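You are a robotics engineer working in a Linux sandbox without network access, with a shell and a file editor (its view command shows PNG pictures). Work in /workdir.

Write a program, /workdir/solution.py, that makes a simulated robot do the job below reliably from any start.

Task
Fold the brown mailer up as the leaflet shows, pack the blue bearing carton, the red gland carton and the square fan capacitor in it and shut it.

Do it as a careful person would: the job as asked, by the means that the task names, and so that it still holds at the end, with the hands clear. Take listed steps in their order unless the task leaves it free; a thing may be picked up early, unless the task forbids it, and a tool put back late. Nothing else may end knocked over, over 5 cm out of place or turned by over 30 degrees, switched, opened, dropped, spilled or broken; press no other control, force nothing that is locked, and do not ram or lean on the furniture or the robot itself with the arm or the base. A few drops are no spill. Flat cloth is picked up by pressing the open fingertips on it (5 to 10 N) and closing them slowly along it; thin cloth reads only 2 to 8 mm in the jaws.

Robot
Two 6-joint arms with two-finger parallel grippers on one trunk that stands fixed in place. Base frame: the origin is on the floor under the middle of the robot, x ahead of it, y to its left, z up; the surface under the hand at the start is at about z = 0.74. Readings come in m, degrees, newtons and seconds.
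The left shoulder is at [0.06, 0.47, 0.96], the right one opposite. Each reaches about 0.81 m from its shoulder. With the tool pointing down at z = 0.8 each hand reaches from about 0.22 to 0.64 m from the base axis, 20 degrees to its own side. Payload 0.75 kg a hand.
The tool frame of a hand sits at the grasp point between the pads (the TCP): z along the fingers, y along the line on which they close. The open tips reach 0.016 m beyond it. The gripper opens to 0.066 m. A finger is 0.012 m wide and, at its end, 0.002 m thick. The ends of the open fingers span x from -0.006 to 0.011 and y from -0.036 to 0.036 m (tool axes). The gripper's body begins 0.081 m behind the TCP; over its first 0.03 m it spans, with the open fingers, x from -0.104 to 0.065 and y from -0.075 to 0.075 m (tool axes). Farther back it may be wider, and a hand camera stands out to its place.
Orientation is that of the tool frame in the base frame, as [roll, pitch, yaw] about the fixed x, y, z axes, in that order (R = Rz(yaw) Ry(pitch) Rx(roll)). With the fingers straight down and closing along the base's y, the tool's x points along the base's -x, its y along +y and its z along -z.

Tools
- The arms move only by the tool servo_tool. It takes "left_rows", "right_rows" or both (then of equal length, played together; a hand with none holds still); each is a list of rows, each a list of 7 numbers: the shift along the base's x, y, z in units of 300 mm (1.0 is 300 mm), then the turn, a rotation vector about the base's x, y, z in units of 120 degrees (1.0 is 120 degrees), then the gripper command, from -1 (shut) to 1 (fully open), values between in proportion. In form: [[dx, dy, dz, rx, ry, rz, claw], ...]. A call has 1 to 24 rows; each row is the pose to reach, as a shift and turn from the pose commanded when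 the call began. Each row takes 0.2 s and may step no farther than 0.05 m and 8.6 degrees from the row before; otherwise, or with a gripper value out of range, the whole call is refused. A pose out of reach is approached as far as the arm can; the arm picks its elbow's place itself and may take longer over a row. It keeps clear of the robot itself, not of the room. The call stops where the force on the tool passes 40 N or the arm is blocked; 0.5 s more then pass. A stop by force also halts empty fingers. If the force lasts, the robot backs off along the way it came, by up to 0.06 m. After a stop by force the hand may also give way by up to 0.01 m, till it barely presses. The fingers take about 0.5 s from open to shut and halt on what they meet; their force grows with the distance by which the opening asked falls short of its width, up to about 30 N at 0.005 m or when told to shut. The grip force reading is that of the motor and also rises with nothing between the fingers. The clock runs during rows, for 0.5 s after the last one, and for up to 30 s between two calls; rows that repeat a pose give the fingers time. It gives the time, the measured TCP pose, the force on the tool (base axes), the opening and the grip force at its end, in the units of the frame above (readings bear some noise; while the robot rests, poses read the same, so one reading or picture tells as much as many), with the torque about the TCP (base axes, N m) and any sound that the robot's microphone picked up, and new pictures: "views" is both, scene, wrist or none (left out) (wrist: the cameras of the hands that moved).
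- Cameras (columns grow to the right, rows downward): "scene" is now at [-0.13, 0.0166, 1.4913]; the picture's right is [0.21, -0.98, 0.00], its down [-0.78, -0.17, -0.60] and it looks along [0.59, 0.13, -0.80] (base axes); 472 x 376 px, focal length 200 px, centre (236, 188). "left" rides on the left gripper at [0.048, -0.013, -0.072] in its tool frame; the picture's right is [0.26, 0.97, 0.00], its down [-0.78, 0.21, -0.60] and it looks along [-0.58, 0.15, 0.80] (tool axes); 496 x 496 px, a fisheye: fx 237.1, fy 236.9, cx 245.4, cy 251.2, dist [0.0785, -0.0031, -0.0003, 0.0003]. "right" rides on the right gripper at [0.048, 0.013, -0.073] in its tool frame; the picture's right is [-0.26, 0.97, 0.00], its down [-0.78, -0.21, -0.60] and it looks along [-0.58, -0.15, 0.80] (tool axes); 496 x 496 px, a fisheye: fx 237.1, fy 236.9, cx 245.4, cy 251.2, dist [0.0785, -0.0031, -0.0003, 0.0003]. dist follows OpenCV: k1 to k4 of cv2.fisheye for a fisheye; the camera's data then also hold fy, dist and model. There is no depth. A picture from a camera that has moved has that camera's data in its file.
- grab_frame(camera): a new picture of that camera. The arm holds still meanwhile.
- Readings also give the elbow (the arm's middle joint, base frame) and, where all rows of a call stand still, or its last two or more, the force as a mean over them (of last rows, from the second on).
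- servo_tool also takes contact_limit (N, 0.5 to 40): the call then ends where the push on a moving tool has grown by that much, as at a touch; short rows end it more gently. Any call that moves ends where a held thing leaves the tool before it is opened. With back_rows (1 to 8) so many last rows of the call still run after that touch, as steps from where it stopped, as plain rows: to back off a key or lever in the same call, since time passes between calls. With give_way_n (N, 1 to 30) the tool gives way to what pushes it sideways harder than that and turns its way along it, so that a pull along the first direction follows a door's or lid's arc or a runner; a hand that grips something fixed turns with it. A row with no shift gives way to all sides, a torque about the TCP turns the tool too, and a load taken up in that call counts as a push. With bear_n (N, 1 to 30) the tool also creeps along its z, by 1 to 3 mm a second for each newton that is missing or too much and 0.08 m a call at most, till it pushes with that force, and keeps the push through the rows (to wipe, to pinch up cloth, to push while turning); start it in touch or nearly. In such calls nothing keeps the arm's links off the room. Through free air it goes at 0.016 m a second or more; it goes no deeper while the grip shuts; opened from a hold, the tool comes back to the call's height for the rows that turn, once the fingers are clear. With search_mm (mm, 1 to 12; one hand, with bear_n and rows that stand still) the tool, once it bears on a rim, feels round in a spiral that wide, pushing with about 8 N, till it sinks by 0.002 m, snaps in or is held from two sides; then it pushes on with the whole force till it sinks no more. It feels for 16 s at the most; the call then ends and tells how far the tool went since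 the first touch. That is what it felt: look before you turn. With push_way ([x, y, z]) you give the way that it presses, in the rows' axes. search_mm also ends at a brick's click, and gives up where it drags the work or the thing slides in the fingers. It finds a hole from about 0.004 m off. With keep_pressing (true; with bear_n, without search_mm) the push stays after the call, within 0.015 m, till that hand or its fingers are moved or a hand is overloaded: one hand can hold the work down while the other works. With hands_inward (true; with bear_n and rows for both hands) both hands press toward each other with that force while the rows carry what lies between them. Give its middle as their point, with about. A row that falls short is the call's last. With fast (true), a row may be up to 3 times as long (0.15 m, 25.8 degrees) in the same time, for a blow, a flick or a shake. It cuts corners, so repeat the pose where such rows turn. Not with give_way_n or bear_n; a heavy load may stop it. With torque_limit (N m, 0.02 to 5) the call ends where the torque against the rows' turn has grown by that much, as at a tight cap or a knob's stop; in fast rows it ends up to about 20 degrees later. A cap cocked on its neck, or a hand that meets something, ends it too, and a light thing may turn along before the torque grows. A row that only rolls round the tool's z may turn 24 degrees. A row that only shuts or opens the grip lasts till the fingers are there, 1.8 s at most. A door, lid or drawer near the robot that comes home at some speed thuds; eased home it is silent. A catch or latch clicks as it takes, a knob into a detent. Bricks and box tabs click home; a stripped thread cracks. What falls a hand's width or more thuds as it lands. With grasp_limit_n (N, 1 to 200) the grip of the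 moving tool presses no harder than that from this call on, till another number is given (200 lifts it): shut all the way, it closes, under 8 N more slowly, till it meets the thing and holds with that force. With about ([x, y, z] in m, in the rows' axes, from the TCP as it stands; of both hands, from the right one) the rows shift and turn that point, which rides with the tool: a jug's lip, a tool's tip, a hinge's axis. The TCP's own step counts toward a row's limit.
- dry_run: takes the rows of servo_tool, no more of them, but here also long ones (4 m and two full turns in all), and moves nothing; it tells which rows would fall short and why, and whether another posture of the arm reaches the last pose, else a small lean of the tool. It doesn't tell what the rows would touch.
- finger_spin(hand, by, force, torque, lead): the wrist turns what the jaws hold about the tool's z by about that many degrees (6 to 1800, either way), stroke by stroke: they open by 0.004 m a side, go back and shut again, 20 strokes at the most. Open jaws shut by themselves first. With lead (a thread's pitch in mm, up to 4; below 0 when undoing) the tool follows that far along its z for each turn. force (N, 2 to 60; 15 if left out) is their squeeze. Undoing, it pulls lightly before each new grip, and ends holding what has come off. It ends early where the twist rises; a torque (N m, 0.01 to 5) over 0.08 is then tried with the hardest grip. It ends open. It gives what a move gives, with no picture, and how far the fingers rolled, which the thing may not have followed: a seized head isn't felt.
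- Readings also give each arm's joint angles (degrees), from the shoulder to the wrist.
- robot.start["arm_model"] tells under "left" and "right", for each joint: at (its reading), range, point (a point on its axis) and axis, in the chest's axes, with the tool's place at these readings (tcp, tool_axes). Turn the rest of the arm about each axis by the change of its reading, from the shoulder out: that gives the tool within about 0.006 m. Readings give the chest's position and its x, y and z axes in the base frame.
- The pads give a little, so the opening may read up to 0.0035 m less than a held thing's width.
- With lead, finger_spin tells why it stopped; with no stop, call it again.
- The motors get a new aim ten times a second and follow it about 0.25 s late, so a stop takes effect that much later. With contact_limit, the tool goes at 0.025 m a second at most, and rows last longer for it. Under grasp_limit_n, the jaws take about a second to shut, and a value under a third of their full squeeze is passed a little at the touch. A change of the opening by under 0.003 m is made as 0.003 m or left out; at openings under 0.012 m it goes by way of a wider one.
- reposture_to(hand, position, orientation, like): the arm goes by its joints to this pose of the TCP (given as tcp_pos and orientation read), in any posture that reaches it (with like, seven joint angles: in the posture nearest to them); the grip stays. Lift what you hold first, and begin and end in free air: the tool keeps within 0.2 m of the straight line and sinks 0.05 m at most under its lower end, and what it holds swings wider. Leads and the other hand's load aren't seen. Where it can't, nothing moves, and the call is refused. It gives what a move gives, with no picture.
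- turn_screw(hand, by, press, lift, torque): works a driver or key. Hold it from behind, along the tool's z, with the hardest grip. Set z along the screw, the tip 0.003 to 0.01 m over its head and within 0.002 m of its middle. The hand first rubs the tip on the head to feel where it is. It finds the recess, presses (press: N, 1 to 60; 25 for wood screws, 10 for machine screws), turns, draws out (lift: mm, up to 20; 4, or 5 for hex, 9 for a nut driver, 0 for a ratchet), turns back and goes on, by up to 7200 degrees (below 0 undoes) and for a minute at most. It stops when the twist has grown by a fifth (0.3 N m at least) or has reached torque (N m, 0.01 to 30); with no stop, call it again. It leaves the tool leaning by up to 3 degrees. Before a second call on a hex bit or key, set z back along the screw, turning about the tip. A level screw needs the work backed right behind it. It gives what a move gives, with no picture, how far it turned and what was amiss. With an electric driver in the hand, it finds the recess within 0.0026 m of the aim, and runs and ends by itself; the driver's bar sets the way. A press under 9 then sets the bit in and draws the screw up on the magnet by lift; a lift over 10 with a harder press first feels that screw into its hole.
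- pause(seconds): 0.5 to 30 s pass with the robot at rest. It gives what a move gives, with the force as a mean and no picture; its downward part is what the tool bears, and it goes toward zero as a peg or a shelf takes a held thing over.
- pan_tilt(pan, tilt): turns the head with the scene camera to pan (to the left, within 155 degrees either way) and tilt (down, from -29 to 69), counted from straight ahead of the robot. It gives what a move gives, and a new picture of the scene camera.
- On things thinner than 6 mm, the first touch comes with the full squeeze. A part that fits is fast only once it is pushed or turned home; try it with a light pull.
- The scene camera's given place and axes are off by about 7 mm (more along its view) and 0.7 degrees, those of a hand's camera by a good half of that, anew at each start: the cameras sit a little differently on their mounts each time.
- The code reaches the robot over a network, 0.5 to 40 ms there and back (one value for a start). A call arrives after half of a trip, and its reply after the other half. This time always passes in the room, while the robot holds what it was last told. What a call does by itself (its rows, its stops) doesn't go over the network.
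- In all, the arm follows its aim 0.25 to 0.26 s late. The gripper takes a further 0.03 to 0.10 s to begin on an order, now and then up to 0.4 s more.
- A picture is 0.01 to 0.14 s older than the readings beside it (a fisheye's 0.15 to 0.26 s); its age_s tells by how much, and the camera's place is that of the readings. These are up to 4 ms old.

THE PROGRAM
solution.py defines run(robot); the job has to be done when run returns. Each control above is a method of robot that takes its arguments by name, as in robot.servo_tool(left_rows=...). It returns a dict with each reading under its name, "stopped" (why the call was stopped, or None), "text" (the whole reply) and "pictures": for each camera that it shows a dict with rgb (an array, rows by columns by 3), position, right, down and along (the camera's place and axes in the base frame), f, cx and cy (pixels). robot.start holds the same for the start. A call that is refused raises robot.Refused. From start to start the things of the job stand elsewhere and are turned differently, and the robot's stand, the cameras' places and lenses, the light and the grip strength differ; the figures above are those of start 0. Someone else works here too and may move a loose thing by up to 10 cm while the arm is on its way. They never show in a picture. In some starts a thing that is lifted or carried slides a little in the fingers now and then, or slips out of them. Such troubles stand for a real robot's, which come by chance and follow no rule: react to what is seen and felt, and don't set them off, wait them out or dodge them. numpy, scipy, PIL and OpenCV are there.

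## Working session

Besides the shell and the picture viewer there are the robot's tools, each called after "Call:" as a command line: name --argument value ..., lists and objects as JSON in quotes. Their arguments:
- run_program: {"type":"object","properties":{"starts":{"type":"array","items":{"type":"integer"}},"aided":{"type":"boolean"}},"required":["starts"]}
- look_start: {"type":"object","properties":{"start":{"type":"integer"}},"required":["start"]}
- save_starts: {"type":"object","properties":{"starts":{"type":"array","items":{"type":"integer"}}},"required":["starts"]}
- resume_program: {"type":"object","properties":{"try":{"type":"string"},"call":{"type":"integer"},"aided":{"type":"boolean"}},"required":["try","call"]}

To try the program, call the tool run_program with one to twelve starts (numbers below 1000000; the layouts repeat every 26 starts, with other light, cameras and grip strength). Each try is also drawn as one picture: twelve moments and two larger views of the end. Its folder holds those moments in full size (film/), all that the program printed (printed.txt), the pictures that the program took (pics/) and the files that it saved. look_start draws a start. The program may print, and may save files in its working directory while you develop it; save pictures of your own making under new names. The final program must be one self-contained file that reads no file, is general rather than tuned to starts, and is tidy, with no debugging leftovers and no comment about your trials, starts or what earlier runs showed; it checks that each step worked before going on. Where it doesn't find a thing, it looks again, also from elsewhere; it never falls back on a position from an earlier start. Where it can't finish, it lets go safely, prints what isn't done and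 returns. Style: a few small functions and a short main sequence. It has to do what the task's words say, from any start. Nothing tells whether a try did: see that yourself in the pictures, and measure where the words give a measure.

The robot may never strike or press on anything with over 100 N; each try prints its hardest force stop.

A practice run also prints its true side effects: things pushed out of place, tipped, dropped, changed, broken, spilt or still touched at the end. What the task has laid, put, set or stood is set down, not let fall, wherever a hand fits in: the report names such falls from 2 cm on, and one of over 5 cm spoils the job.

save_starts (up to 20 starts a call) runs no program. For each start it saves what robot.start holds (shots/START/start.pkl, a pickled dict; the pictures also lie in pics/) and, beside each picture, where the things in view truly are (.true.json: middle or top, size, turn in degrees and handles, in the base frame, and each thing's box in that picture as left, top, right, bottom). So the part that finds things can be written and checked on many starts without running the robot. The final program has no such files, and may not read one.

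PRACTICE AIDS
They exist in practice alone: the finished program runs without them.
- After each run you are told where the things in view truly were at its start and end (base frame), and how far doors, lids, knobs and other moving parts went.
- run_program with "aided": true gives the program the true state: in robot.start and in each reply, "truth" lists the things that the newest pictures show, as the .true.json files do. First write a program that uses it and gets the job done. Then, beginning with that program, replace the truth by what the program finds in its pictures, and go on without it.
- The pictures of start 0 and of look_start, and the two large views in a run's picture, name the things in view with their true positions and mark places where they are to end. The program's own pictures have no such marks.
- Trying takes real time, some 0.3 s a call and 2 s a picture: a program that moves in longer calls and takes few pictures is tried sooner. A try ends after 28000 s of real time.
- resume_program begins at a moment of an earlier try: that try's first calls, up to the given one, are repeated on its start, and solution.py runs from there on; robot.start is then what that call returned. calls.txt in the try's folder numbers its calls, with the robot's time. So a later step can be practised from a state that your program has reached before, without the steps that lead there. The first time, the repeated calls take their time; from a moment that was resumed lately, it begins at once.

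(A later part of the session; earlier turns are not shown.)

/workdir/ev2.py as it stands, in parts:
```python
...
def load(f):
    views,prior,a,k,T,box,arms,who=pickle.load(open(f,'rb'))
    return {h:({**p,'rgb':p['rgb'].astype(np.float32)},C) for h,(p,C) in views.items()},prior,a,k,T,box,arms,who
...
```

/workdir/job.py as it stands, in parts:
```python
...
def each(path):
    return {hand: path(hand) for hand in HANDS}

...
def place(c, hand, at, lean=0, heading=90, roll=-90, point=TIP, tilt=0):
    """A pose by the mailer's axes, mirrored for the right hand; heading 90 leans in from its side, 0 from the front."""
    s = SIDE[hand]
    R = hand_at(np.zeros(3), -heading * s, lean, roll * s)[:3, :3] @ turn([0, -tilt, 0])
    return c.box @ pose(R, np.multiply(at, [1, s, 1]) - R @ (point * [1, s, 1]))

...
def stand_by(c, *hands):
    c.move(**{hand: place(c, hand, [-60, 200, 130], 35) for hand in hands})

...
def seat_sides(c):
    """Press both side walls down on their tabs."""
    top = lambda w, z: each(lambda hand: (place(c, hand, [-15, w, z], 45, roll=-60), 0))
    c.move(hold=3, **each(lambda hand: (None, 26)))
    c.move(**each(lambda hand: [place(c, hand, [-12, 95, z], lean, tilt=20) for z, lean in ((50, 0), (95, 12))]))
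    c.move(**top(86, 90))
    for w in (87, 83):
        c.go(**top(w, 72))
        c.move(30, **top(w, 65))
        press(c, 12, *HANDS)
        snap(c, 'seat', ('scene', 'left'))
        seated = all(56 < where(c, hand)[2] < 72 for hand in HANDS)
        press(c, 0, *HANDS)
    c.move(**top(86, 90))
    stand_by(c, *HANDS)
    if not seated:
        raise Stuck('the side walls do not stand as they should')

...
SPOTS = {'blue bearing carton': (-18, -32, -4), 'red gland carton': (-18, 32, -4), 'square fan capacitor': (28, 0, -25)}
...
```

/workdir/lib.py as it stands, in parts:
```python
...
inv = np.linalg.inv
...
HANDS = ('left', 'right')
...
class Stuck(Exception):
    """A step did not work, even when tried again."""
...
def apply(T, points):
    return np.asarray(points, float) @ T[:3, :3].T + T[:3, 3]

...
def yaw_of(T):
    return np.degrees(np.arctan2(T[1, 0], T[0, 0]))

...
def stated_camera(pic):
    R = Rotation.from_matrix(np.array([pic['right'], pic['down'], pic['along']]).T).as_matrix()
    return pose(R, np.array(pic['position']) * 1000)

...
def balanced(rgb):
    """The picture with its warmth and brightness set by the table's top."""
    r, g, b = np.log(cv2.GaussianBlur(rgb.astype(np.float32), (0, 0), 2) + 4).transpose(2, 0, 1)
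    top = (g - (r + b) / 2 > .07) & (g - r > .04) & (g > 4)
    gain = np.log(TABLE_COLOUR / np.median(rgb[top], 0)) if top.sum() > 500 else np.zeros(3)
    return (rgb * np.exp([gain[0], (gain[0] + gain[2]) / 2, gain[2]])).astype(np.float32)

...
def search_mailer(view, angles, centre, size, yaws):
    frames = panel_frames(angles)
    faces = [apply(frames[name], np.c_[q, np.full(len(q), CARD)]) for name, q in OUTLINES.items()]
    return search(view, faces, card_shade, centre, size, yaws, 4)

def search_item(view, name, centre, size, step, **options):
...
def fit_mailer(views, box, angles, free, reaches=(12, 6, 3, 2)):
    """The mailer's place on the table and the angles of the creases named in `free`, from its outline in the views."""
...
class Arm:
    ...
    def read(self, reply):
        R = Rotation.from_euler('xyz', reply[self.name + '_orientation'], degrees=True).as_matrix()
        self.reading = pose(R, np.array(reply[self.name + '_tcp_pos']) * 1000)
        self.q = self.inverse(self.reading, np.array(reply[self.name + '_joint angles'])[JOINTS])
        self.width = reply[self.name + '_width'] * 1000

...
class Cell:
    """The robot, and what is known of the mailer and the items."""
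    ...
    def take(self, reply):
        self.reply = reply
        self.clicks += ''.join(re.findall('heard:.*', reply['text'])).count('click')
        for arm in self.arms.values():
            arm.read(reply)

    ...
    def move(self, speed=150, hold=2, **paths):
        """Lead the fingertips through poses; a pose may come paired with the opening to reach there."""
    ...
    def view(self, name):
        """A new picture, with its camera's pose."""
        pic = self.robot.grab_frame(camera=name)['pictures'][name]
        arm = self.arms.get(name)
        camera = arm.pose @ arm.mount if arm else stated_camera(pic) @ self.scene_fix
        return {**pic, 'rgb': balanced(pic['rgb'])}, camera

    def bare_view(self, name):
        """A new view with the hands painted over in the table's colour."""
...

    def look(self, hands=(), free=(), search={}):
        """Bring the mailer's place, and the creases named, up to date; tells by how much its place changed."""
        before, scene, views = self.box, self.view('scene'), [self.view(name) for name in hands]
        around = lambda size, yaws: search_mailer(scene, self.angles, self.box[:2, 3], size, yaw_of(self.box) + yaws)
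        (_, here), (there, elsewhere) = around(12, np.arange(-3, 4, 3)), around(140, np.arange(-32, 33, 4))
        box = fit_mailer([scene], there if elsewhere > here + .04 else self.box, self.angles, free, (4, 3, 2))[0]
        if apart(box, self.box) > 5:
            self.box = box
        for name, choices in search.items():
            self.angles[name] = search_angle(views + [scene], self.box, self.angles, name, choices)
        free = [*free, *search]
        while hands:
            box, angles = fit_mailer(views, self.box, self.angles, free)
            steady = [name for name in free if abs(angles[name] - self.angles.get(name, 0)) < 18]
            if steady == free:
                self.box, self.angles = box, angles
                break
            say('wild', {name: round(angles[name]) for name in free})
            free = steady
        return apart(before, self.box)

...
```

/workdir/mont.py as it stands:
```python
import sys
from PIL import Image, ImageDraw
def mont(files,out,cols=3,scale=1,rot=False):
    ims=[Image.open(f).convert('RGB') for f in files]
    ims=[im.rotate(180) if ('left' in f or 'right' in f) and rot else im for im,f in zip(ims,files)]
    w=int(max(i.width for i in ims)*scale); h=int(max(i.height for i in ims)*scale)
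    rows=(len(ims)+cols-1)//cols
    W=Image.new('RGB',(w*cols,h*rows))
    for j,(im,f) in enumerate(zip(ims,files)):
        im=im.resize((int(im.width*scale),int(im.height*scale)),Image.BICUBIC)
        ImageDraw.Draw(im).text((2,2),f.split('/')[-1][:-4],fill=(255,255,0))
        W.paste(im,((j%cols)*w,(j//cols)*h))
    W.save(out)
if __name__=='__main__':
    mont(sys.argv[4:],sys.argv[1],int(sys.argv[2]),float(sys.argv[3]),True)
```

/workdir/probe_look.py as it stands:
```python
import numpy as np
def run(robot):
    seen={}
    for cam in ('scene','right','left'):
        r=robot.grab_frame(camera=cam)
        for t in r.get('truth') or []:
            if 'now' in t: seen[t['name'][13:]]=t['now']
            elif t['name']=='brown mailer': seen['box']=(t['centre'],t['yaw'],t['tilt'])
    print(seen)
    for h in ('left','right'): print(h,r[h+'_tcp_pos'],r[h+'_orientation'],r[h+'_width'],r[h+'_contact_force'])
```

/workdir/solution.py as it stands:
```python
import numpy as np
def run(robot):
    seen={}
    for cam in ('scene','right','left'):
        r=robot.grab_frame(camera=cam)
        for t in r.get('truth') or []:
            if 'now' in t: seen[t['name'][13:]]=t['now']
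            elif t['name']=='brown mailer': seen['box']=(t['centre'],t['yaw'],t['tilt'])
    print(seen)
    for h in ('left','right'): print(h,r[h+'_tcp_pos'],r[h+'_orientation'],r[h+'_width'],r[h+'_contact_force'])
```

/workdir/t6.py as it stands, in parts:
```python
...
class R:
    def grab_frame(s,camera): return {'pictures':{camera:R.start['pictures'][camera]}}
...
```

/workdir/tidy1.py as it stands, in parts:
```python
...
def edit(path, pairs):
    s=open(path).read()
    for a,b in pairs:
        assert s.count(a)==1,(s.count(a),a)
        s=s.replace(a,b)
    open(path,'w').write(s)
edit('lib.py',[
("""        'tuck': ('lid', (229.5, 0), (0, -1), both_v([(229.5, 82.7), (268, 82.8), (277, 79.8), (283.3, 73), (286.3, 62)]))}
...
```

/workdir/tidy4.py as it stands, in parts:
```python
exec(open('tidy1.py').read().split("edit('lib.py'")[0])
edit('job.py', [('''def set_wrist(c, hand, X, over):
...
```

Call:
resume_program --try "071_start2620" --call 510 --aided true

```text
start 2620: the program crashed; ended at 807 s after 3 calls; force stops 0; side effects: none; picture: runs/072_start2620/film.png
truly, at the start (base frame, m): brown mailer middle [0.343, 0.167, 0.741], turned -88.0 degrees; blue bearing carton middle [0.515, 0.432, 0.748], turned 52.0 degrees; brown mailer inside top [0.347, 0.167, 0.743], turned -88.0 degrees; red gland carton middle [0.44, 0.436, 0.749], turned 166.0 degrees; square fan capacitor middle [0.355, -0.321, 0.748], turned 63.0 degrees; brown mailer right front ear middle [0.261, 0.044, 0.741], turned to -0.0 degrees (shut 90.0, open 0.0); brown mailer right outer wall middle [0.348, 0.037, 0.741], turned to -0.0 degrees (shut 90.0, open 0.0); brown mailer right wall top middle [0.349, 0.002, 0.741], turned to 0.0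 degrees (shut 90.0, open 0.0); brown mailer right inner wall middle [0.35, -0.032, 0.741], turned to 0.0 degrees (shut 90.0, open 0.0); brown mailer front wall middle [0.255, 0.164, 0.741], turned to -0.0 degrees (shut 90.0, open 0.0); brown mailer right back ear middle [0.434, 0.05, 0.741], turned to 0.0 degrees (shut 90.0, open 0.0); brown mailer back wall middle [0.431, 0.17, 0.741], turned to -0.0 degrees (shut 90.0, open 0.0); brown mailer right lid wing middle [0.522, 0.063, 0.741], turned to 0.0 degrees (shut 90.0, open 0.0); brown mailer left inner wall middle [0.336, 0.366, 0.741], turned to 0.0 degrees (shut 90.0, open 0.0); brown mailer left front ear middle [0.252, 0.284, 0.741], turned to -0.0 degrees (shut 90.0, open 0.0); brown mailer left wall top middle [0.337, 0.332, 0.741], turned to 0.0 degrees (shut 90.0, open 0.0)
truly, at the end (base frame, m): brown mailer middle [0.358, 0.002, 0.741], turned -90.0 degrees; blue bearing carton middle [0.515, 0.432, 0.748], turned 52.0 degrees; brown mailer inside top [0.362, 0.002, 0.743], turned -90.0 degrees; red gland carton middle [0.44, 0.436, 0.749], turned 166.0 degrees; square fan capacitor middle [0.355, -0.321, 0.748], turned 63.0 degrees; brown mailer right wall top middle [0.357, -0.093, 0.805], turned to 87.7 degrees (shut 90.0, open 0.0); brown mailer left wall top middle [0.358, 0.097, 0.804], turned to 92.3 degrees (shut 90.0, open 0.0); brown mailer left inner wall middle [0.358, 0.094, 0.773], turned to 87.1 degrees (shut 90.0, open 0.0); brown mailer left front ear middle [0.326, 0.097, 0.772], turned to 89.5 degrees (shut 90.0, open 0.0); brown mailer left outer wall middle [0.358, 0.101, 0.773], turned to 89.6 degrees (shut 90.0, open 0.0); brown mailer right inner wall middle [0.357, -0.089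, 0.774], turned to 91.6 degrees (shut 90.0, open 0.0); brown mailer right outer wall middle [0.357, -0.096, 0.773], turned to 89.6 degrees (shut 90.0, open 0.0); brown mailer right lid wing middle [0.416, -0.108, 0.86], turned to 0.8 degrees (shut 90.0, open 0.0); brown mailer right front ear middle [0.325, -0.093, 0.772], turned to 89.5 degrees (shut 90.0, open 0.0); brown mailer left lid wing middle [0.417, 0.112, 0.86], turned to 1.0 degrees (shut 90.0, open 0.0); brown mailer left back ear middle [0.39, 0.097, 0.772], turned to 89.5 degrees (shut 90.0, open 0.0)
truly, parts that move: brown mailer right front ear turns from 90 (shut) to 0 (open) degrees: -0 at the start, -75.5 to 172 on the way, 89.5 at the end; brown mailer right outer wall turns from 90 (shut) to 0 (open) degrees: -0 at the start, -2.1 to 90.4 on the way, 89.6 at the end; brown mailer right wall top turns from 90 (shut) to 0 (open) degrees: 0 at the start, -0.4 to 99.6 on the way, 87.7 at the end; brown mailer right inner wall turns from 90 (shut) to 0 (open) degrees: 0 at the start, 0 to 109.5 on the way, 91.6 at the end; brown mailer front wall turns from 90 (shut) to 0 (open) degrees: -0 at the start, -0.5 to 161.3 on the way, 88.2 at the end; brown mailer right back ear turns from 90 (shut) to 0 (open) degrees: 0 at the start, -40.6 to 168 on the way, 89.5 at the end; brown mailer back wall turns from 90 (shut) to 0 (open) degrees: -0 at the start, -0.1 to 150.6 on the way, 88.4 at the end; brown mailer right lid wing turns from 90 (shut) to 0 (open) degrees: 0 at the start, 0 to 1.1 on the way, 0.8 at the end
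{'box': ([0.358, 0.002, 0.741], -90.0, 0), 'right wall top': 87.7, 'left wall top': 92.3, 'left inner wall': 87.1, 'left front ear': 89.5, 'left outer wall': 89.6, 'right inner wall': 91.6, 'right outer wall': 89.6, 'right lid wing': 0.8, 'right front ear': 89.5, 'left lid wing': 1.0, 'right back ear': 89.5, 'left back ear': 89.5}
Traceback (most recent call last):
  File "solution.py", line 10, in run
    for h in ('left','right'): print(h,r[h+'_tcp_pos'],r[h+'_orientation'],r[h+'_width'],r[h+'_contact_force'])
                                       ~^^^^^^^^^^^^^^
KeyError: 'left_tcp_pos'
```

```bash
cd /workdir && sed -i "s/    for h in ('left','right'): print/    r=robot.start\n    for h in ('left','right'): print/" probe_look.py && cp probe_look.py solution.py && ls runs/072_start2620/pics | grep png | tail -5; python3 mont.py v/a.png 3 1 $(ls runs/072_start2620/pics/*.png | tail -3)
```

```text
564_scene.png
565_right.png
566_left.png
```

View /workdir/v/a.png

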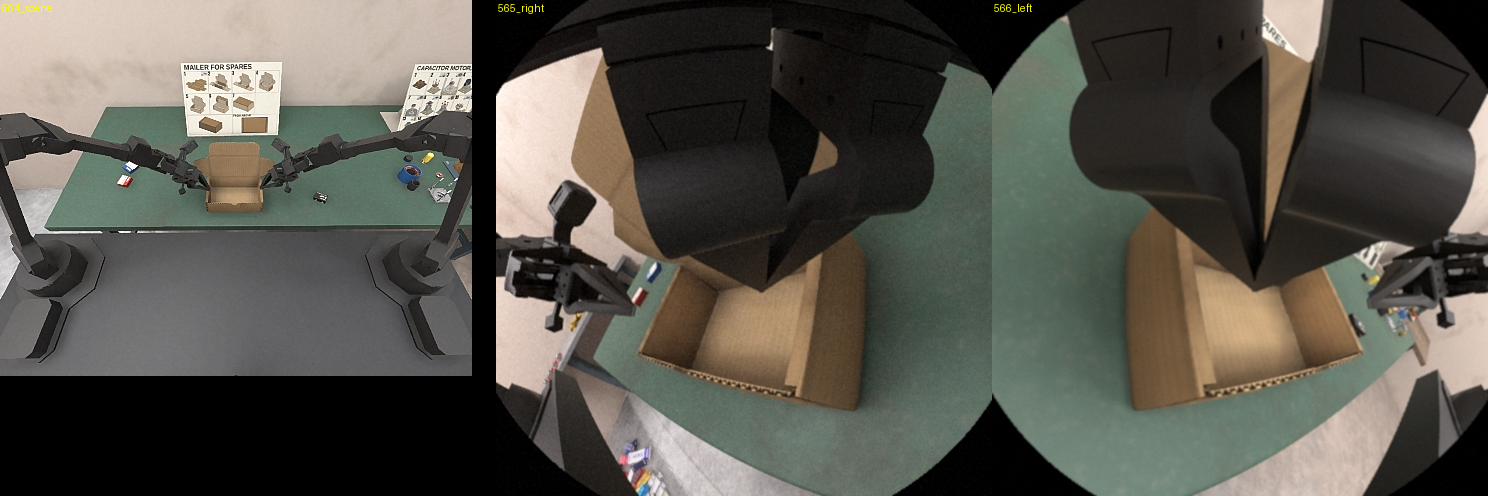

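Call:
resume_program --try "071_start2620" --call 525 --aided true

```text
start 2620: the program ran to its end; ended at 826 s after 3 calls; force stops 0; side effects: spares box right roll is still touched; picture: runs/073_start2620/film.png
truly, at the start (base frame, m): brown mailer middle [0.343, 0.167, 0.741], turned -88.0 degrees; blue bearing carton middle [0.515, 0.432, 0.748], turned 52.0 degrees; brown mailer inside top [0.347, 0.167, 0.743], turned -88.0 degrees; red gland carton middle [0.44, 0.436, 0.749], turned 166.0 degrees; square fan capacitor middle [0.355, -0.321, 0.748], turned 63.0 degrees; brown mailer right front ear middle [0.261, 0.044, 0.741], turned to -0.0 degrees (shut 90.0, open 0.0); brown mailer right outer wall middle [0.348, 0.037, 0.741], turned to -0.0 degrees (shut 90.0, open 0.0); brown mailer right wall top middle [0.349, 0.002, 0.741], turned to 0.0 degrees (shut 90.0, open 0.0); brown mailer right inner wall middle [0.35, -0.032, 0.741], turned to 0.0 degrees (shut 90.0, open 0.0); brown mailer front wall middle [0.255, 0.164, 0.741], turned to -0.0 degrees (shut 90.0, open 0.0); brown mailer right back ear middle [0.434, 0.05, 0.741], turned to 0.0 degrees (shut 90.0, open 0.0); brown mailer back wall middle [0.431, 0.17, 0.741], turned to -0.0 degrees (shut 90.0, open 0.0); brown mailer right lid wing middle [0.522, 0.063, 0.741], turned to 0.0 degrees (shut 90.0, open 0.0); brown mailer left inner wall middle [0.336, 0.366, 0.741], turned to 0.0 degrees (shut 90.0, open 0.0); brown mailer left front ear middle [0.252, 0.284, 0.741], turned to -0.0 degrees (shut 90.0, open 0.0); brown mailer left wall top middle [0.337, 0.332, 0.741], turned to 0.0 degrees (shut 90.0, open 0.0)
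truly, at the end (base frame, m): brown mailer middle [0.352, 0.0, 0.753], turned -90.0 degrees; blue bearing carton middle [0.515, 0.432, 0.748], turned 52.0 degrees; brown mailer inside top [0.355, 0.0, 0.754], turned -90.0 degrees; red gland carton middle [0.44, 0.436, 0.749], turned 166.0 degrees; square fan capacitor middle [0.355, -0.321, 0.748], turned 63.0 degrees; brown mailer right wall top middle [0.352, -0.088, 0.826], turned to 94.9 degrees (shut 90.0, open 0.0); brown mailer left wall top middle [0.351, 0.101, 0.804], turned to 92.6 degrees (shut 90.0, open 0.0); brown mailer right outer wall middle [0.352, -0.095, 0.795], turned to 89.6 degrees (shut 90.0, open 0.0); brown mailer right inner wall middle [0.352, -0.088, 0.794], turned to 85.5 degrees (shut 90.0, open 0.0); brown mailer right front ear middle [0.32, -0.092, 0.794], turned to 89.5 degrees (shut 90.0, open 0.0); brown mailer left inner wall middle [0.351, 0.094, 0.774], turned to 86.8 degrees (shut 90.0, open 0.0); brown mailer left outer wall middle [0.351, 0.101, 0.773], turned to 89.6 degrees (shut 90.0, open 0.0); brown mailer left lid wing middle [0.409, 0.123, 0.858], turned to 1.0 degrees (shut 90.0, open 0.0); brown mailer left front ear middle [0.319, 0.097, 0.772], turned to 89.5 degrees (shut 90.0, open 0.0); brown mailer right lid wing middle [0.41, -0.096, 0.883], turned to 0.8 degrees (shut 90.0, open 0.0); brown mailer left back ear middle [0.383, 0.098, 0.772], turned to 89.5 degrees (shut 90.0, open 0.0)
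truly, parts that move: brown mailer right front ear turns from 90 (shut) to 0 (open) degrees: -0 at the start, -0 to 89.5 on the way, 89.5 at the end; brown mailer right outer wall turns from 90 (shut) to 0 (open) degrees: -0 at the start, -0 to 89.6 on the way, 89.6 at the end; brown mailer right wall top turns from 90 (shut) to 0 (open) degrees: 0 at the start, 0 to 94.9 on the way, 94.9 at the end; brown mailer right inner wall turns from 90 (shut) to 0 (open) degrees: 0 at the start, 0 to 91.6 on the way, 85.5 at the end; brown mailer front wall turns from 90 (shut) to 0 (open) degrees: -0 at the start, -0 to -0 on the way, -0 at the end; brown mailer right back ear turns from 90 (shut) to 0 (open) degrees: 0 at the start, 0 to 89.5 on the way, 89.5 at the end; brown mailer back wall turns from 90 (shut) to 0 (open) degrees: -0 at the start, -0 to -0 on the way, -0 at the end; brown mailer right lid wing turns from 90 (shut) to 0 (open) degrees: 0 at the start, 0 to 0.8 on the way, 0.8 at the end
{'box': ([0.352, 0.0, 0.753], -90.0, 7), 'right wall top': 94.9, 'left wall top': 92.6, 'right outer wall': 89.6, 'right inner wall': 85.5, 'right front ear': 89.5, 'right back ear': 89.5, 'left inner wall': 86.8, 'left outer wall': 89.6, 'left lid wing': 1.0, 'left front ear': 89.5, 'right lid wing': 0.8, 'left back ear': 89.5}
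left [0.3346, 0.0953, 0.8381] [-141.3, 21.3, 151.8] 0.0 [9.9, -8.5, -6.6]
right [0.3453, -0.0947, 0.8429] [138.1, 19.6, -159.4] 0.0 [9.3, 9.3, -8.6]
```

```bash
cd /workdir && python3 - <<'EOF'
from PIL import Image
import glob
fs=sorted(glob.glob('runs/073_start2620/pics/*.png'))[-3:]
print(fs)
W=Image.new('RGB',(1500,500))
for k,f in enumerate(fs):
    im=Image.open(f).convert('RGB')
    if 'scene' in f: im=im.crop((185,135,295,245))
    else: im=im.rotate(180).crop((170,200,370,400)).point(lambda v:min(255,int(255*(v/255)**.6)))
    W.paste(im.resize((500,500),Image.LANCZOS),(500*k,0))
W.save('v/a.png')
EOF
grep -h "^seat" runs/06[23]_*/log.txt | cut -c1-75 | head -30
```

```text
['runs/073_start2620/pics/581_scene.png', 'runs/073_start2620/pics/582_right.png', 'runs/073_start2620/pics/583_left.png']
seat L [-15.1  85.   66.6] 0.0 R [-15.1 -85.2  66.1] 0.0 box=([0.358, 0.0, 
seat L [-13.8  80.7  65.2] 0.0 R [-14.5 -82.   64.7] 0.0 box=([0.358, 0.0, 
seat L [-15.6  86.7  66.7] 0.0 R [-14.7 -86.5  67.5] 0.0 box=([0.358, -0.00
seat L [-14.4  82.2  64.8] 0.0 R [-13.3 -80.9  65.5] 0.0 box=([0.358, -0.00
seat L [-16.3  87.2  65.4] 0.0 R [-13.7 -87.8  67.9] 0.0 box=([0.359, 0.0, 
seat L [-14.2  82.   63.9] 0.0 R [-12.1 -82.7  65. ] 0.0 box=([0.359, -0.00
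seat L [-14.4  86.   66.8] 0.0 R [-15.6 -86.3  66. ] 0.0 box=([0.359, 0.004
seat L [-13.6  81.7  65. ] 0.0 R [-16.2 -82.6  64.9] 0.0 box=([0.359, 0.004
seat L [-14.3  86.9  68.3] 0.0 R [-15.  -86.7  66.1] 0.0 box=([0.354, -0.00
seat L [-14.6  81.6  65.4] 0.0 R [-14.  -84.3  64.7] 0.0 box=([0.353, -0.00
seat L [-15.4  87.4  66.1] 0.0 R [-16.9 -87.   66.4] 0.0 box=([0.352, 0.0, 
seat L [-14.2  83.3  64.5] 0.0 R [-15.1 -81.7  64.2] 0.0 box=([0.353, -0.00
seat L [-13.8  87.7  67.2] 0.0 R [-13.4 -85.4  66.5] 0.0 box=([0.353, 0.001
seat L [-14.1  82.7  65.6] 0.0 R [-15.3 -82.8  65. ] 0.0 box=([0.353, 0.001
seat L [-13.6  87.3  66.5] 0.0 R [-15.9 -86.1  67.2] 0.0 box=([0.355, 0.002
seat L [-15.3  81.8  64.3] 0.0 R [-16.3 -83.2  65.8] 0.0 box=([0.355, 0.002
seat L [-15.2  85.5  65.3] 0.0 R [-13.3 -87.   67.9] 0.0 box=([0.359, 0.004
seat L [-12.9  82.   64.7] 0.0 R [-16.  -81.4  64.8] 0.0 box=([0.359, 0.003
seat L [-14.6  86.9  66.6] 0.0 R [-15.5 -86.9  66.7] 0.0 box=([0.36, 0.0, 0
seat L [-15.4  82.   64.7] 0.0 R [-14.1 -80.2  64.4] 0.0 box=([0.36, 0.0, 0
seat L [-12.6  85.8  67. ] 0.0 R [-15.  -85.4  65.9] 0.0 box=([0.349, -0.00
seat L [-13.8  81.3  65.5] 0.0 R [-14.1 -82.   64.4] 0.0 box=([0.349, -0.00
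seat L [-14.9  84.1  66. ] 0.0 R [-13.2 -85.2  66.7] 0.0 box=([0.356, -0.00
seat L [-15.6  81.8  64.8] 0.0 R [-16.4 -82.3  65.2] 0.0 box=([0.357, -0.00
```

View /workdir/v/a.png

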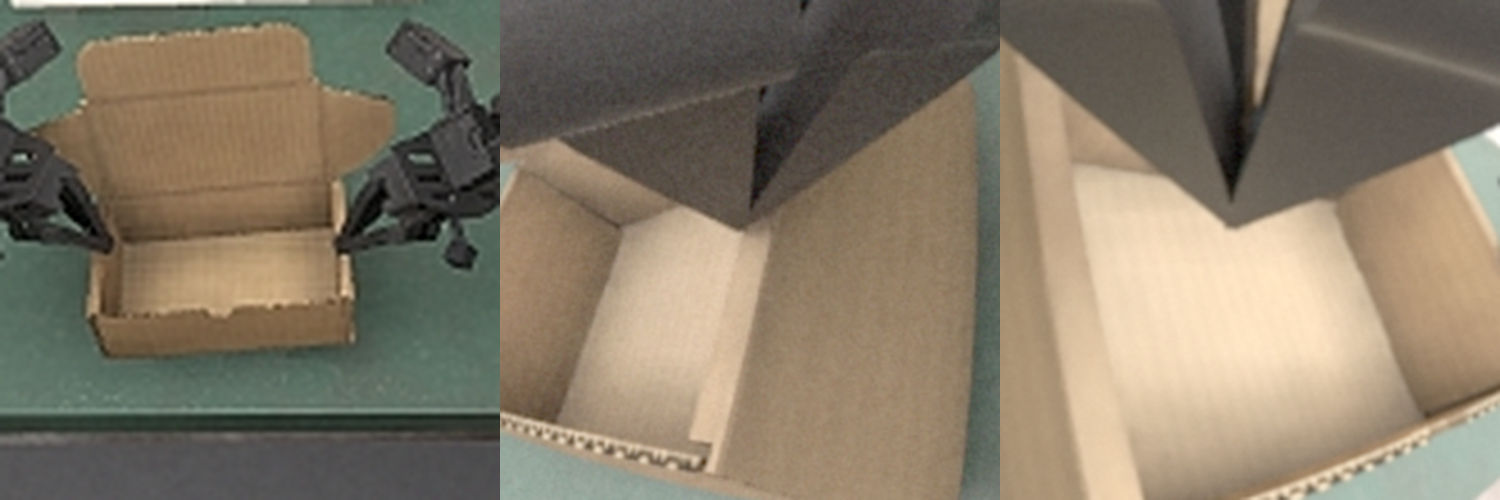

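```bash
cd /workdir && python3 - <<'EOF'
import glob,re
for f in sorted(glob.glob('runs/06[0-3]_*/log.txt')):
    L=[l for l in open(f) if re.match(r'(rock|seat|tray|end|shut L)',l)]
    k=[i for i,l in enumerate(L) if l.startswith('seat')]
    if not k: continue
    def g(l): return '/'.join((re.findall(n+r'=([-\d.]+)',l) or ['  ?  '])[0] for n in ('Ltop','Rtop'))
    def last(n): return [x for l in L[:k[0]] for x in re.findall(n+r'=([-\d.]+)',l)][-1]
    print(f[5:16],'before',last('Ltop'),last('Rtop'),*[l[:4]+' '+g(l) for l in L[k[0]:]])
EOF
```

```text
061_start10 before 81.0 80.6 seat 86.8/83.4 seat 93.3/84.6 tray 93.8/84.9 end  93.5/84.9
061_start11 before 80.6 80.4 seat 90.4/92.8 seat 91.1/93.4 tray 91.1/93.5 end  90.8/93.3
061_start12 before 87.1 91.2 seat 92.4/93.2 seat 92.9/94.9 tray 92.8/93.3 end  92.4/92.9
061_start14 before 80.4 79.8 seat 85.6/82.9 seat 86.3/93.0 tray 86.5/93.0 end  86.4/92.8
061_start4/ before 83.3 81.0 seat 90.7/90.1 seat 90.1/90.8 tray 90.1/90.9 end  89.9/90.7
062_start13 before 80.9 80.5 seat 89.4/81.4 seat 90.4/83.6 tray 90.5/84.1
062_start15 before 81.0 81.0 seat 81.9/89.1 seat 85.2/90.4 tray 86.1/90.6 end  86.2/90.4
062_start16 before 81.3 80.5 seat 94.9/94.7 seat 94.9/94.9 tray 93.9/94.0 end  93.7/93.8
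062_start17 before 81.2 80.7 seat 84.7/86.1 seat 86.3/87.7 tray 86.3/87.7 end  86.4/87.7
062_start18 before 80.6 81.3 seat 81.5/85.5 seat 88.0/88.0 tray 88.3/88.4 end  88.2/88.4
062_start19 before 80.6 80.0 seat 94.2/89.7 seat 94.7/90.7 tray 93.7/90.7 end  93.2/90.4
063_start20 before 80.6 80.3 seat 84.0/83.9 seat 84.9/86.1 tray 85.4/86.5 end  85.5/86.5
063_start21 before 80.6 80.0 seat 90.4/83.9 seat 92.9/86.6 tray 93.0/86.8 end  92.7/86.8
063_start22 before 87.3 84.8 seat 91.2/93.5 seat 91.4/94.4 tray 91.5/94.4 end  91.2/93.9
063_start23 before 80.7 80.3 seat 89.3/85.6 seat 89.9/89.1 tray 90.0/89.6 end  89.8/89.5
063_start24 before 80.2 81.4 seat 89.7/89.5 seat 90.4/91.9 tray 90.5/92.2 end  90.3/92.1
063_start25 before 80.8 79.5 seat 94.9/81.0 seat 94.8/84.4 tray 93.9/85.3 end  93.6/85.4
```

```bash
cd /workdir && cat > probe_free.py <<'EOF'
import numpy as np
def state(robot,tag):
    r=robot.grab_frame(camera='scene')
    print(tag,[(t['centre'],t['yaw'],t['tilt']) for t in r['truth'] if t['name']=='brown mailer'],[t['now'] for t in r['truth'] if t['name'].endswith('right wall top')])
def run(robot):
    state(robot,'start')
    for g in (-.8,-.5,0,.6):
        r=robot.servo_tool(right_rows=[[0,0,0,0,0,0,g]]*3); state(robot,f'open {r["right_width"]}')
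    for k in range(3):
        r=robot.servo_tool(right_rows=[[0,0,0,-5*j/120,0,0,.6] for j in (1,2,3)]); state(robot,f'turn {r["right_orientation"]}')
EOF
cp probe_free.py solution.py
```

```text
(no output)
```

Call:
resume_program --try "071_start2620" --call 525 --aided true

```text
start 2620: the program ran to its end; ended at 836 s after 15 calls; force stops 0; side effects: spares box flap is still touched; picture: runs/074_start2620/film.png
truly, at the start (base frame, m): brown mailer middle [0.343, 0.167, 0.741], turned -88.0 degrees; blue bearing carton middle [0.515, 0.432, 0.748], turned 52.0 degrees; brown mailer inside top [0.347, 0.167, 0.743], turned -88.0 degrees; red gland carton middle [0.44, 0.436, 0.749], turned 166.0 degrees; square fan capacitor middle [0.355, -0.321, 0.748], turned 63.0 degrees; brown mailer right front ear middle [0.261, 0.044, 0.741], turned to -0.0 degrees (shut 90.0, open 0.0); brown mailer right outer wall middle [0.348, 0.037, 0.741], turned to -0.0 degrees (shut 90.0, open 0.0); brown mailer right wall top middle [0.349, 0.002, 0.741], turned to 0.0 degrees (shut 90.0, open 0.0); brown mailer right inner wall middle [0.35, -0.032, 0.741], turned to 0.0 degrees (shut 90.0, open 0.0); brown mailer front wall middle [0.255, 0.164, 0.741], turned to -0.0 degrees (shut 90.0, open 0.0); brown mailer right back ear middle [0.434, 0.05, 0.741], turned to 0.0 degrees (shut 90.0, open 0.0); brown mailer back wall middle [0.431, 0.17, 0.741], turned to -0.0 degrees (shut 90.0, open 0.0); brown mailer right lid wing middle [0.522, 0.063, 0.741], turned to 0.0 degrees (shut 90.0, open 0.0); brown mailer left inner wall middle [0.336, 0.366, 0.741], turned to 0.0 degrees (shut 90.0, open 0.0); brown mailer left front ear middle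 [0.252, 0.284, 0.741], turned to -0.0 degrees (shut 90.0, open 0.0); brown mailer left wall top middle [0.337, 0.332, 0.741], turned to 0.0 degrees (shut 90.0, open 0.0)
truly, at the end (base frame, m): brown mailer middle [0.361, 0.028, 0.743], turned -88.0 degrees; blue bearing carton middle [0.515, 0.432, 0.748], turned 52.0 degrees; brown mailer inside top [0.365, 0.028, 0.745], turned -88.0 degrees; red gland carton middle [0.44, 0.436, 0.749], turned 166.0 degrees; square fan capacitor middle [0.355, -0.321, 0.748], turned 63.0 degrees; brown mailer left wall top middle [0.359, 0.123, 0.806], turned to 92.6 degrees (shut 90.0, open 0.0); brown mailer right wall top middle [0.367, -0.067, 0.806], turned to 93.8 degrees (shut 90.0, open 0.0); brown mailer left inner wall middle [0.358, 0.119, 0.775], turned to 86.8 degrees (shut 90.0, open 0.0); brown mailer left front ear middle [0.326, 0.121, 0.774], turned to 89.5 degrees (shut 90.0, open 0.0); brown mailer right lid wing middle [0.427, -0.08, 0.86], turned to 0.8 degrees (shut 90.0, open 0.0); brown mailer left outer wall middle [0.358, 0.126, 0.775], turned to 89.6 degrees (shut 90.0, open 0.0); brown mailer left lid wing middle [0.417, 0.14, 0.86], turned to 1.0 degrees (shut 90.0, open 0.0); brown mailer right outer wall middle [0.366, -0.071, 0.775], turned to 89.6 degrees (shut 90.0, open 0.0); brown mailer right front ear middle [0.334, -0.069, 0.774], turned to 89.5 degrees (shut 90.0, open 0.0); brown mailer right inner wall middle [0.366, -0.064, 0.775], turned to 85.6 degrees (shut 90.0, open 0.0); brown mailer front wall middle [0.305, 0.025, 0.776], turned to 89.4 degrees (shut 90.0, open 0.0)
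truly, parts that move: brown mailer right front ear turns from 90 (shut) to 0 (open) degrees: -0 at the start, -0 to 89.5 on the way, 89.5 at the end; brown mailer right outer wall turns from 90 (shut) to 0 (open) degrees: -0 at the start, -0 to 89.6 on the way, 89.6 at the end; brown mailer right wall top turns from 90 (shut) to 0 (open) degrees: 0 at the start, 0 to 94.9 on the way, 93.8 at the end; brown mailer right inner wall turns from 90 (shut) to 0 (open) degrees: 0 at the start, 0 to 85.6 on the way, 85.6 at the end; brown mailer front wall turns from 90 (shut) to 0 (open) degrees: -0 at the start, -0 to 89.4 on the way, 89.4 at the end; brown mailer right back ear turns from 90 (shut) to 0 (open) degrees: 0 at the start, 0 to 0 on the way, 0 at the end; brown mailer back wall turns from 90 (shut) to 0 (open) degrees: -0 at the start, -0 to -0 on the way, -0 at the end; brown mailer right lid wing turns from 90 (shut) to 0 (open) degrees: 0 at the start, 0 to 0.8 on the way, 0.8 at the end
start [([0.352, 0.0, 0.753], -90.0, 7)] [94.9]
open 0.006 [([0.353, -0.002, 0.752], -90.0, 5)] [94.9]
open 0.0161 [([0.354, -0.003, 0.75], -90.0, 5)] [94.9]
open 0.033 [([0.36, -0.006, 0.742], -90.0, 0)] [94.9]
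open 0.0529 [([0.36, -0.006, 0.742], -90.0, 0)] [94.9]
turn [152.2, 13.3, -155.3] [([0.36, -0.006, 0.742], -90.0, 0)] [94.9]
turn [165.4, 8.5, -152.4] [([0.362, 0.002, 0.741], -87.0, 0)] [94.9]
turn [178.1, 2.9, -152.1] [([0.361, 0.028, 0.743], -88.0, 2)] [93.8]
```

```bash
cd /workdir && cp probe_look.py solution.py; grep -h "MARK s7" runs/063_start2[05]/log.txt runs/061_start10/log.txt
```

```text
MARK s7 call 556 t 795.4
MARK s7 call 574 t 830.5
MARK s7 call 516 t 686.1
```

Call:
resume_program --try "071_start2620" --call 520 --aided true

```text
start 2620: the program ran to its end; ended at 820 s after 3 calls; force stops 0; side effects: spares box right roll is still touched; picture: runs/075_start2620/film.png
truly, at the start (base frame, m): brown mailer middle [0.343, 0.167, 0.741], turned -88.0 degrees; blue bearing carton middle [0.515, 0.432, 0.748], turned 52.0 degrees; brown mailer inside top [0.347, 0.167, 0.743], turned -88.0 degrees; red gland carton middle [0.44, 0.436, 0.749], turned 166.0 degrees; square fan capacitor middle [0.355, -0.321, 0.748], turned 63.0 degrees; brown mailer right front ear middle [0.261, 0.044, 0.741], turned to -0.0 degrees (shut 90.0, open 0.0); brown mailer right outer wall middle [0.348, 0.037, 0.741], turned to -0.0 degrees (shut 90.0, open 0.0); brown mailer right wall top middle [0.349, 0.002, 0.741], turned to 0.0 degrees (shut 90.0, open 0.0); brown mailer right inner wall middle [0.35, -0.032, 0.741], turned to 0.0 degrees (shut 90.0, open 0.0); brown mailer front wall middle [0.255, 0.164, 0.741], turned to -0.0 degrees (shut 90.0, open 0.0); brown mailer right back ear middle [0.434, 0.05, 0.741], turned to 0.0 degrees (shut 90.0, open 0.0); brown mailer back wall middle [0.431, 0.17, 0.741], turned to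 -0.0 degrees (shut 90.0, open 0.0); brown mailer right lid wing middle [0.522, 0.063, 0.741], turned to 0.0 degrees (shut 90.0, open 0.0); brown mailer left inner wall middle [0.336, 0.366, 0.741], turned to 0.0 degrees (shut 90.0, open 0.0); brown mailer left front ear middle [0.252, 0.284, 0.741], turned to -0.0 degrees (shut 90.0, open 0.0); brown mailer left wall top middle [0.337, 0.332, 0.741], turned to 0.0 degrees (shut 90.0, open 0.0)
truly, at the end (base frame, m): brown mailer middle [0.355, 0.007, 0.744], turned -90.0 degrees; blue bearing carton middle [0.515, 0.432, 0.748], turned 52.0 degrees; brown mailer inside top [0.359, 0.007, 0.745], turned -90.0 degrees; red gland carton middle [0.44, 0.436, 0.749], turned 166.0 degrees; square fan capacitor middle [0.355, -0.321, 0.748], turned 63.0 degrees; brown mailer right wall top middle [0.355, -0.087, 0.809], turned to 88.9 degrees (shut 90.0, open 0.0); brown mailer left wall top middle [0.355, 0.103, 0.805], turned to 92.3 degrees (shut 90.0, open 0.0); brown mailer right outer wall middle [0.355, -0.091, 0.778], turned to 89.6 degrees (shut 90.0, open 0.0); brown mailer right inner wall middle [0.355, -0.084, 0.778], turned to 90.5 degrees (shut 90.0, open 0.0); brown mailer right front ear middle [0.323, -0.088, 0.776], turned to 89.5 degrees (shut 90.0, open 0.0); brown mailer left inner wall middle [0.355, 0.099, 0.774], turned to 87.0 degrees (shut 90.0, open 0.0); brown mailer left front ear middle [0.323, 0.102, 0.773], turned to 89.5 degrees (shut 90.0, open 0.0); brown mailer left outer wall middle [0.355, 0.106, 0.774], turned to 89.6 degrees (shut 90.0, open 0.0); brown mailer left back ear middle [0.387, 0.102, 0.772], turned to 89.5 degrees (shut 90.0, open 0.0); brown mailer right lid wing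 middle [0.413, -0.101, 0.864], turned to 0.8 degrees (shut 90.0, open 0.0); brown mailer left lid wing middle [0.414, 0.119, 0.86], turned to 1.0 degrees (shut 90.0, open 0.0)
truly, parts that move: brown mailer right front ear turns from 90 (shut) to 0 (open) degrees: -0 at the start, -0 to 89.5 on the way, 89.5 at the end; brown mailer right outer wall turns from 90 (shut) to 0 (open) degrees: -0 at the start, -0 to 89.6 on the way, 89.6 at the end; brown mailer right wall top turns from 90 (shut) to 0 (open) degrees: 0 at the start, 0 to 88.9 on the way, 88.9 at the end; brown mailer right inner wall turns from 90 (shut) to 0 (open) degrees: 0 at the start, 0 to 91.6 on the way, 90.5 at the end; brown mailer front wall turns from 90 (shut) to 0 (open) degrees: -0 at the start, -0 to -0 on the way, -0 at the end; brown mailer right back ear turns from 90 (shut) to 0 (open) degrees: 0 at the start, 0 to 89.5 on the way, 89.5 at the end; brown mailer back wall turns from 90 (shut) to 0 (open) degrees: -0 at the start, -0 to -0 on the way, -0 at the end; brown mailer right lid wing turns from 90 (shut) to 0 (open) degrees: 0 at the start, 0 to 0.8 on the way, 0.8 at the end
{'box': ([0.355, 0.007, 0.744], -90.0, 1), 'right wall top': 88.9, 'left wall top': 92.3, 'right outer wall': 89.6, 'right inner wall': 90.5, 'right front ear': 89.5, 'left inner wall': 87.0, 'left front ear': 89.5, 'left outer wall': 89.6, 'right back ear': 89.5, 'left back ear': 89.5, 'right lid wing': 0.8, 'left lid wing': 1.0}
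left [0.3315, 0.0929, 0.8205] [-141.0, 21.3, 152.1] 0.0 [9.2, -7.7, -8.1]
right [0.3483, -0.0945, 0.8267] [138.0, 20.3, -159.4] 0.0 [-6.0, -6.2, 4.8]
```

```bash
cd /workdir && cp final_071.py solution.py && cat > sc1.py <<'EOF'
import glob,pickle,collections,json,numpy as np
from multiprocessing import Pool
from lib import *
from PIL import Image
def one(f):
    views,(box,angles),a,k,T,after,poses,who=pickle.load(open(f,'rb'))
    v=({**views['scene'][0],'rgb':views['scene'][0]['rgb'].astype(np.float32)},views['scene'][1])
    s=search_mailer(v,angles,box[:2,3],12,yaw_of(box)+np.arange(-3,4,3))[1]
    return who,s,f
if __name__=='__main__':
    fs=sorted(glob.glob('runs/06[1-3]_*/look_*.pkl'))
    with Pool(4) as p: R=p.map(one,fs)
    by=collections.defaultdict(list)
    for w,s,f in R: by[w].append((round(s,2),f[5:]))
    for w,l in by.items():
        l.sort(); print(w,len(l),'min',l[0],l[1][0],'median',l[len(l)//2][0])
    ang={'front':89,'back':89,**{f'{h} {n}':90 for h in HANDS for n in ('outer','top','inner','front ear','back ear')}}
    for n in ('567','587','622','654'):
        f=f'runs/071_start2620/pics/{n}_scene'
        pic=json.load(open(f+'.json')); pic['rgb']=balanced(np.array(Image.open(f+'.png').convert('RGB')))
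        v=(pic,stated_camera(pic))
        for size in (12,140,420):
            X,s=search_mailer(v,ang,np.array([360,0]),size,np.arange(-32,33,4)); print(n,size,round(s,2),X[:2,3].round(),end=' | ')
        print()
EOF
timeout 560 python3 sc1.py
```

```text
make_room 18 min (0.48, '062_start19/look_001.pkl') 0.48 median 0.63
slide 104 min (0.09, '063_start21/look_003.pkl') 0.16 median 0.56
pry_up 226 min (0.51, '063_start23/look_010.pkl') 0.52 median 0.66
reach_under_ears 36 min (0.51, '062_start19/look_020.pkl') 0.53 median 0.6
overbend 54 min (0.48, '062_start19/look_013.pkl') 0.49 median 0.56
reach_over_ears 18 min (0.52, '063_start23/look_022.pkl') 0.53 median 0.58
fold_left 18 min (0.55, '062_start19/look_024.pkl') 0.56 median 0.63
fold_ears 71 min (0.51, '061_start11/look_028.pkl') 0.52 median 0.61
finish_tray 17 min (0.68, '063_start23/look_029.pkl') 0.71 median 0.76
carry_in 51 min (0.68, '063_start23/look_030.pkl') 0.68 median 0.76
bend_tuck 17 min (0.69, '063_start23/look_033.pkl') 0.71 median 0.77
pinch_wings 16 min (0.54, '063_start23/look_034.pkl') 0.61 median 0.72
cage_lid 16 min (0.6, '062_start19/look_035.pkl') 0.6 median 0.64
shut_lid 32 min (0.68, '063_start23/look_036.pkl') 0.71 median 0.78
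567 12 0.06 [372. -12.] | 567 140 0.39 [ 356. -140.] | 567 420 0.39 [ 356. -140.] | 
587 12 0.0 [352. -12.] | 587 140 0.11 [488. 136.] | 587 420 0.34 [ 352. -392.] | 
622 12 0.09 [356. -12.] | 622 140 0.11 [296. 100.] | 622 420 0.34 [ 352. -392.] | 
654 12 -0.0 [360. -12.] | 654 140 0.07 [500. -96.] | 654 420 0.32 [ 432. -388.] | 
```

```bash
cd /workdir && cp job.py job_071.py && cp lib.py lib_071.py && cat > tidy5.py <<'EOF'
exec(open('tidy1.py').read().split("edit('lib.py'")[0])
edit('job.py', [('''    """Press both side walls down on their tabs."""
    top = lambda w, z: each(lambda hand: (place(c, hand, [-15, w, z], 45, roll=-60), 0))
''','''    """Press both side walls down on their tabs with the fingers' flanks, since a tip could lodge in the crease."""
    top = lambda w, z, width=0: each(lambda hand: (place(c, hand, [-15, w, z], 45, roll=-60), width))
'''),('''    for w in (87, 83):
''','''    for w in (83, 80):
'''),('''    c.move(**top(86, 90))
    stand_by(c, *HANDS)
''','''    c.move(**top(86, 90))
    c.move(hold=4, **top(86, 90, 40))
    stand_by(c, *HANDS)
''')])
edit('lib.py', [('''    def look(self, hands=(), free=(), search={}):
        """Bring the mailer's place, and the creases named, up to date; tells by how much its place changed."""
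        before, scene, views = self.box, self.view('scene'), [self.view(name) for name in hands]
        around = lambda size, yaws: search_mailer(scene, self.angles, self.box[:2, 3], size, yaw_of(self.box) + yaws)
        (_, here), (there, elsewhere) = around(12, np.arange(-3, 4, 3)), around(140, np.arange(-32, 33, 4))
        box = fit_mailer([scene], there if elsewhere > here + .04 else self.box, self.angles, free, (4, 3, 2))[0]
''','''    def sight(self):
        """The scene camera's view and the mailer's rough place; if it isn't near, the head turns to look for it."""
        around = lambda size, yaws: search_mailer(scene, self.angles, self.box[:2, 3], size, yaw_of(self.box) + yaws)
        for pan in (None, 20, -20, 0):
            if pan is not None:
                self.take(self.robot.pan_tilt(pan=pan, tilt=54))
            scene = self.view('scene')
            here = around(12, np.arange(-3, 4, 3))[1]
            there, elsewhere = around(140 if pan is None else 220, np.arange(-32, 33, 4))
            if max(here, elsewhere) > .25:
                return scene, there if elsewhere > here + .04 else self.box
        raise Stuck('the mailer is no longer in front of the robot')

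    def look(self, hands=(), free=(), search={}):
        """Bring the mailer's place, and the creases named, up to date; tells by how much its place changed."""
        before, (scene, box), views = self.box, self.sight(), [self.view(name) for name in hands]
        box = fit_mailer([scene], box, self.angles, free, (4, 3, 2))[0]
''')])
EOF
python3 tidy5.py && cat > sc2.py <<'EOF'
import glob,pickle,collections,numpy as np,types
from multiprocessing import Pool
from job import *
NAMES=list(SPOTS)
def slide_score(f):
    views,(box,angles),a,k,T,after,poses,who=pickle.load(open(f,'rb'))
    if who!='slide': return 9
    v=({**views['scene'][0],'rgb':views['scene'][0]['rgb'].astype(np.float32)},views['scene'][1])
    return search_mailer(v,angles,box[:2,3],140,yaw_of(box)+np.arange(-32,33,4))[1]
def one(a):
    f,k=a
    pics,box,poses,T,ang=pickle.load(open(f,'rb')); hand=[h for h in pics if h!='scene'][0]
    c=Cell.__new__(Cell); c.arms={h:types.SimpleNamespace(name=h,pose=p,width=w) for h,(p,w) in poses.items()}
    c.view=lambda n:({**pics[n][0],'rgb':pics[n][0]['rgb'].copy()},pics[n][1])
    v=c.bare_view(hand); out=[]
    for name in NAMES:
        X,s=search_item(v,name,box[:2,3],(56,90),2); out.append((s,apply(inv(box),X[:3,3])[:2]))
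    return k,out,f
if __name__=='__main__':
    jobs=[(f,k) for d in sorted(glob.glob('runs/06[1-3]_*')) for k,f in enumerate(sorted(glob.glob(d+'/snap_*_laid.pkl'))) if len(glob.glob(d+'/snap_*_laid.pkl'))==3]
    with Pool(4) as p:
        R=p.map(one,jobs); S=p.map(slide_score,sorted(glob.glob('runs/06[1-3]_*/look_00*.pkl')))
    print('slide',np.sort(S)[:4].round(2).tolist())
    for j,name in enumerate(NAMES):
        there=[o[j] for k,o,f in R if k==j]; absent=[o[j][0] for k,o,f in R if k<j]
        P=np.array([p for s,p in there])
        print(name,len(there),'there',np.sort([s for s,p in there])[:4].round(2).tolist(),'absent',np.sort(absent)[-4:].round(2).tolist(),P.min(0),P.max(0))
EOF
timeout 560 python3 sc2.py
```

```text
slide [0.36, 0.41, 0.42, 0.45]
blue bearing carton 17 there [0.75, 0.78, 0.79, 0.8] absent [] [-24.1 -37.6] [-17.6 -32.1]
red gland carton 17 there [0.65, 0.7, 0.7, 0.71] absent [0.18, 0.18, 0.19, 0.2] [-26.1  27.9] [-19.3  37.7]
square fan capacitor 17 there [0.38, 0.4, 0.41, 0.42] absent [0.45, 0.45, 0.45, 0.46] [24. -6.] [41.9  6.4]
```

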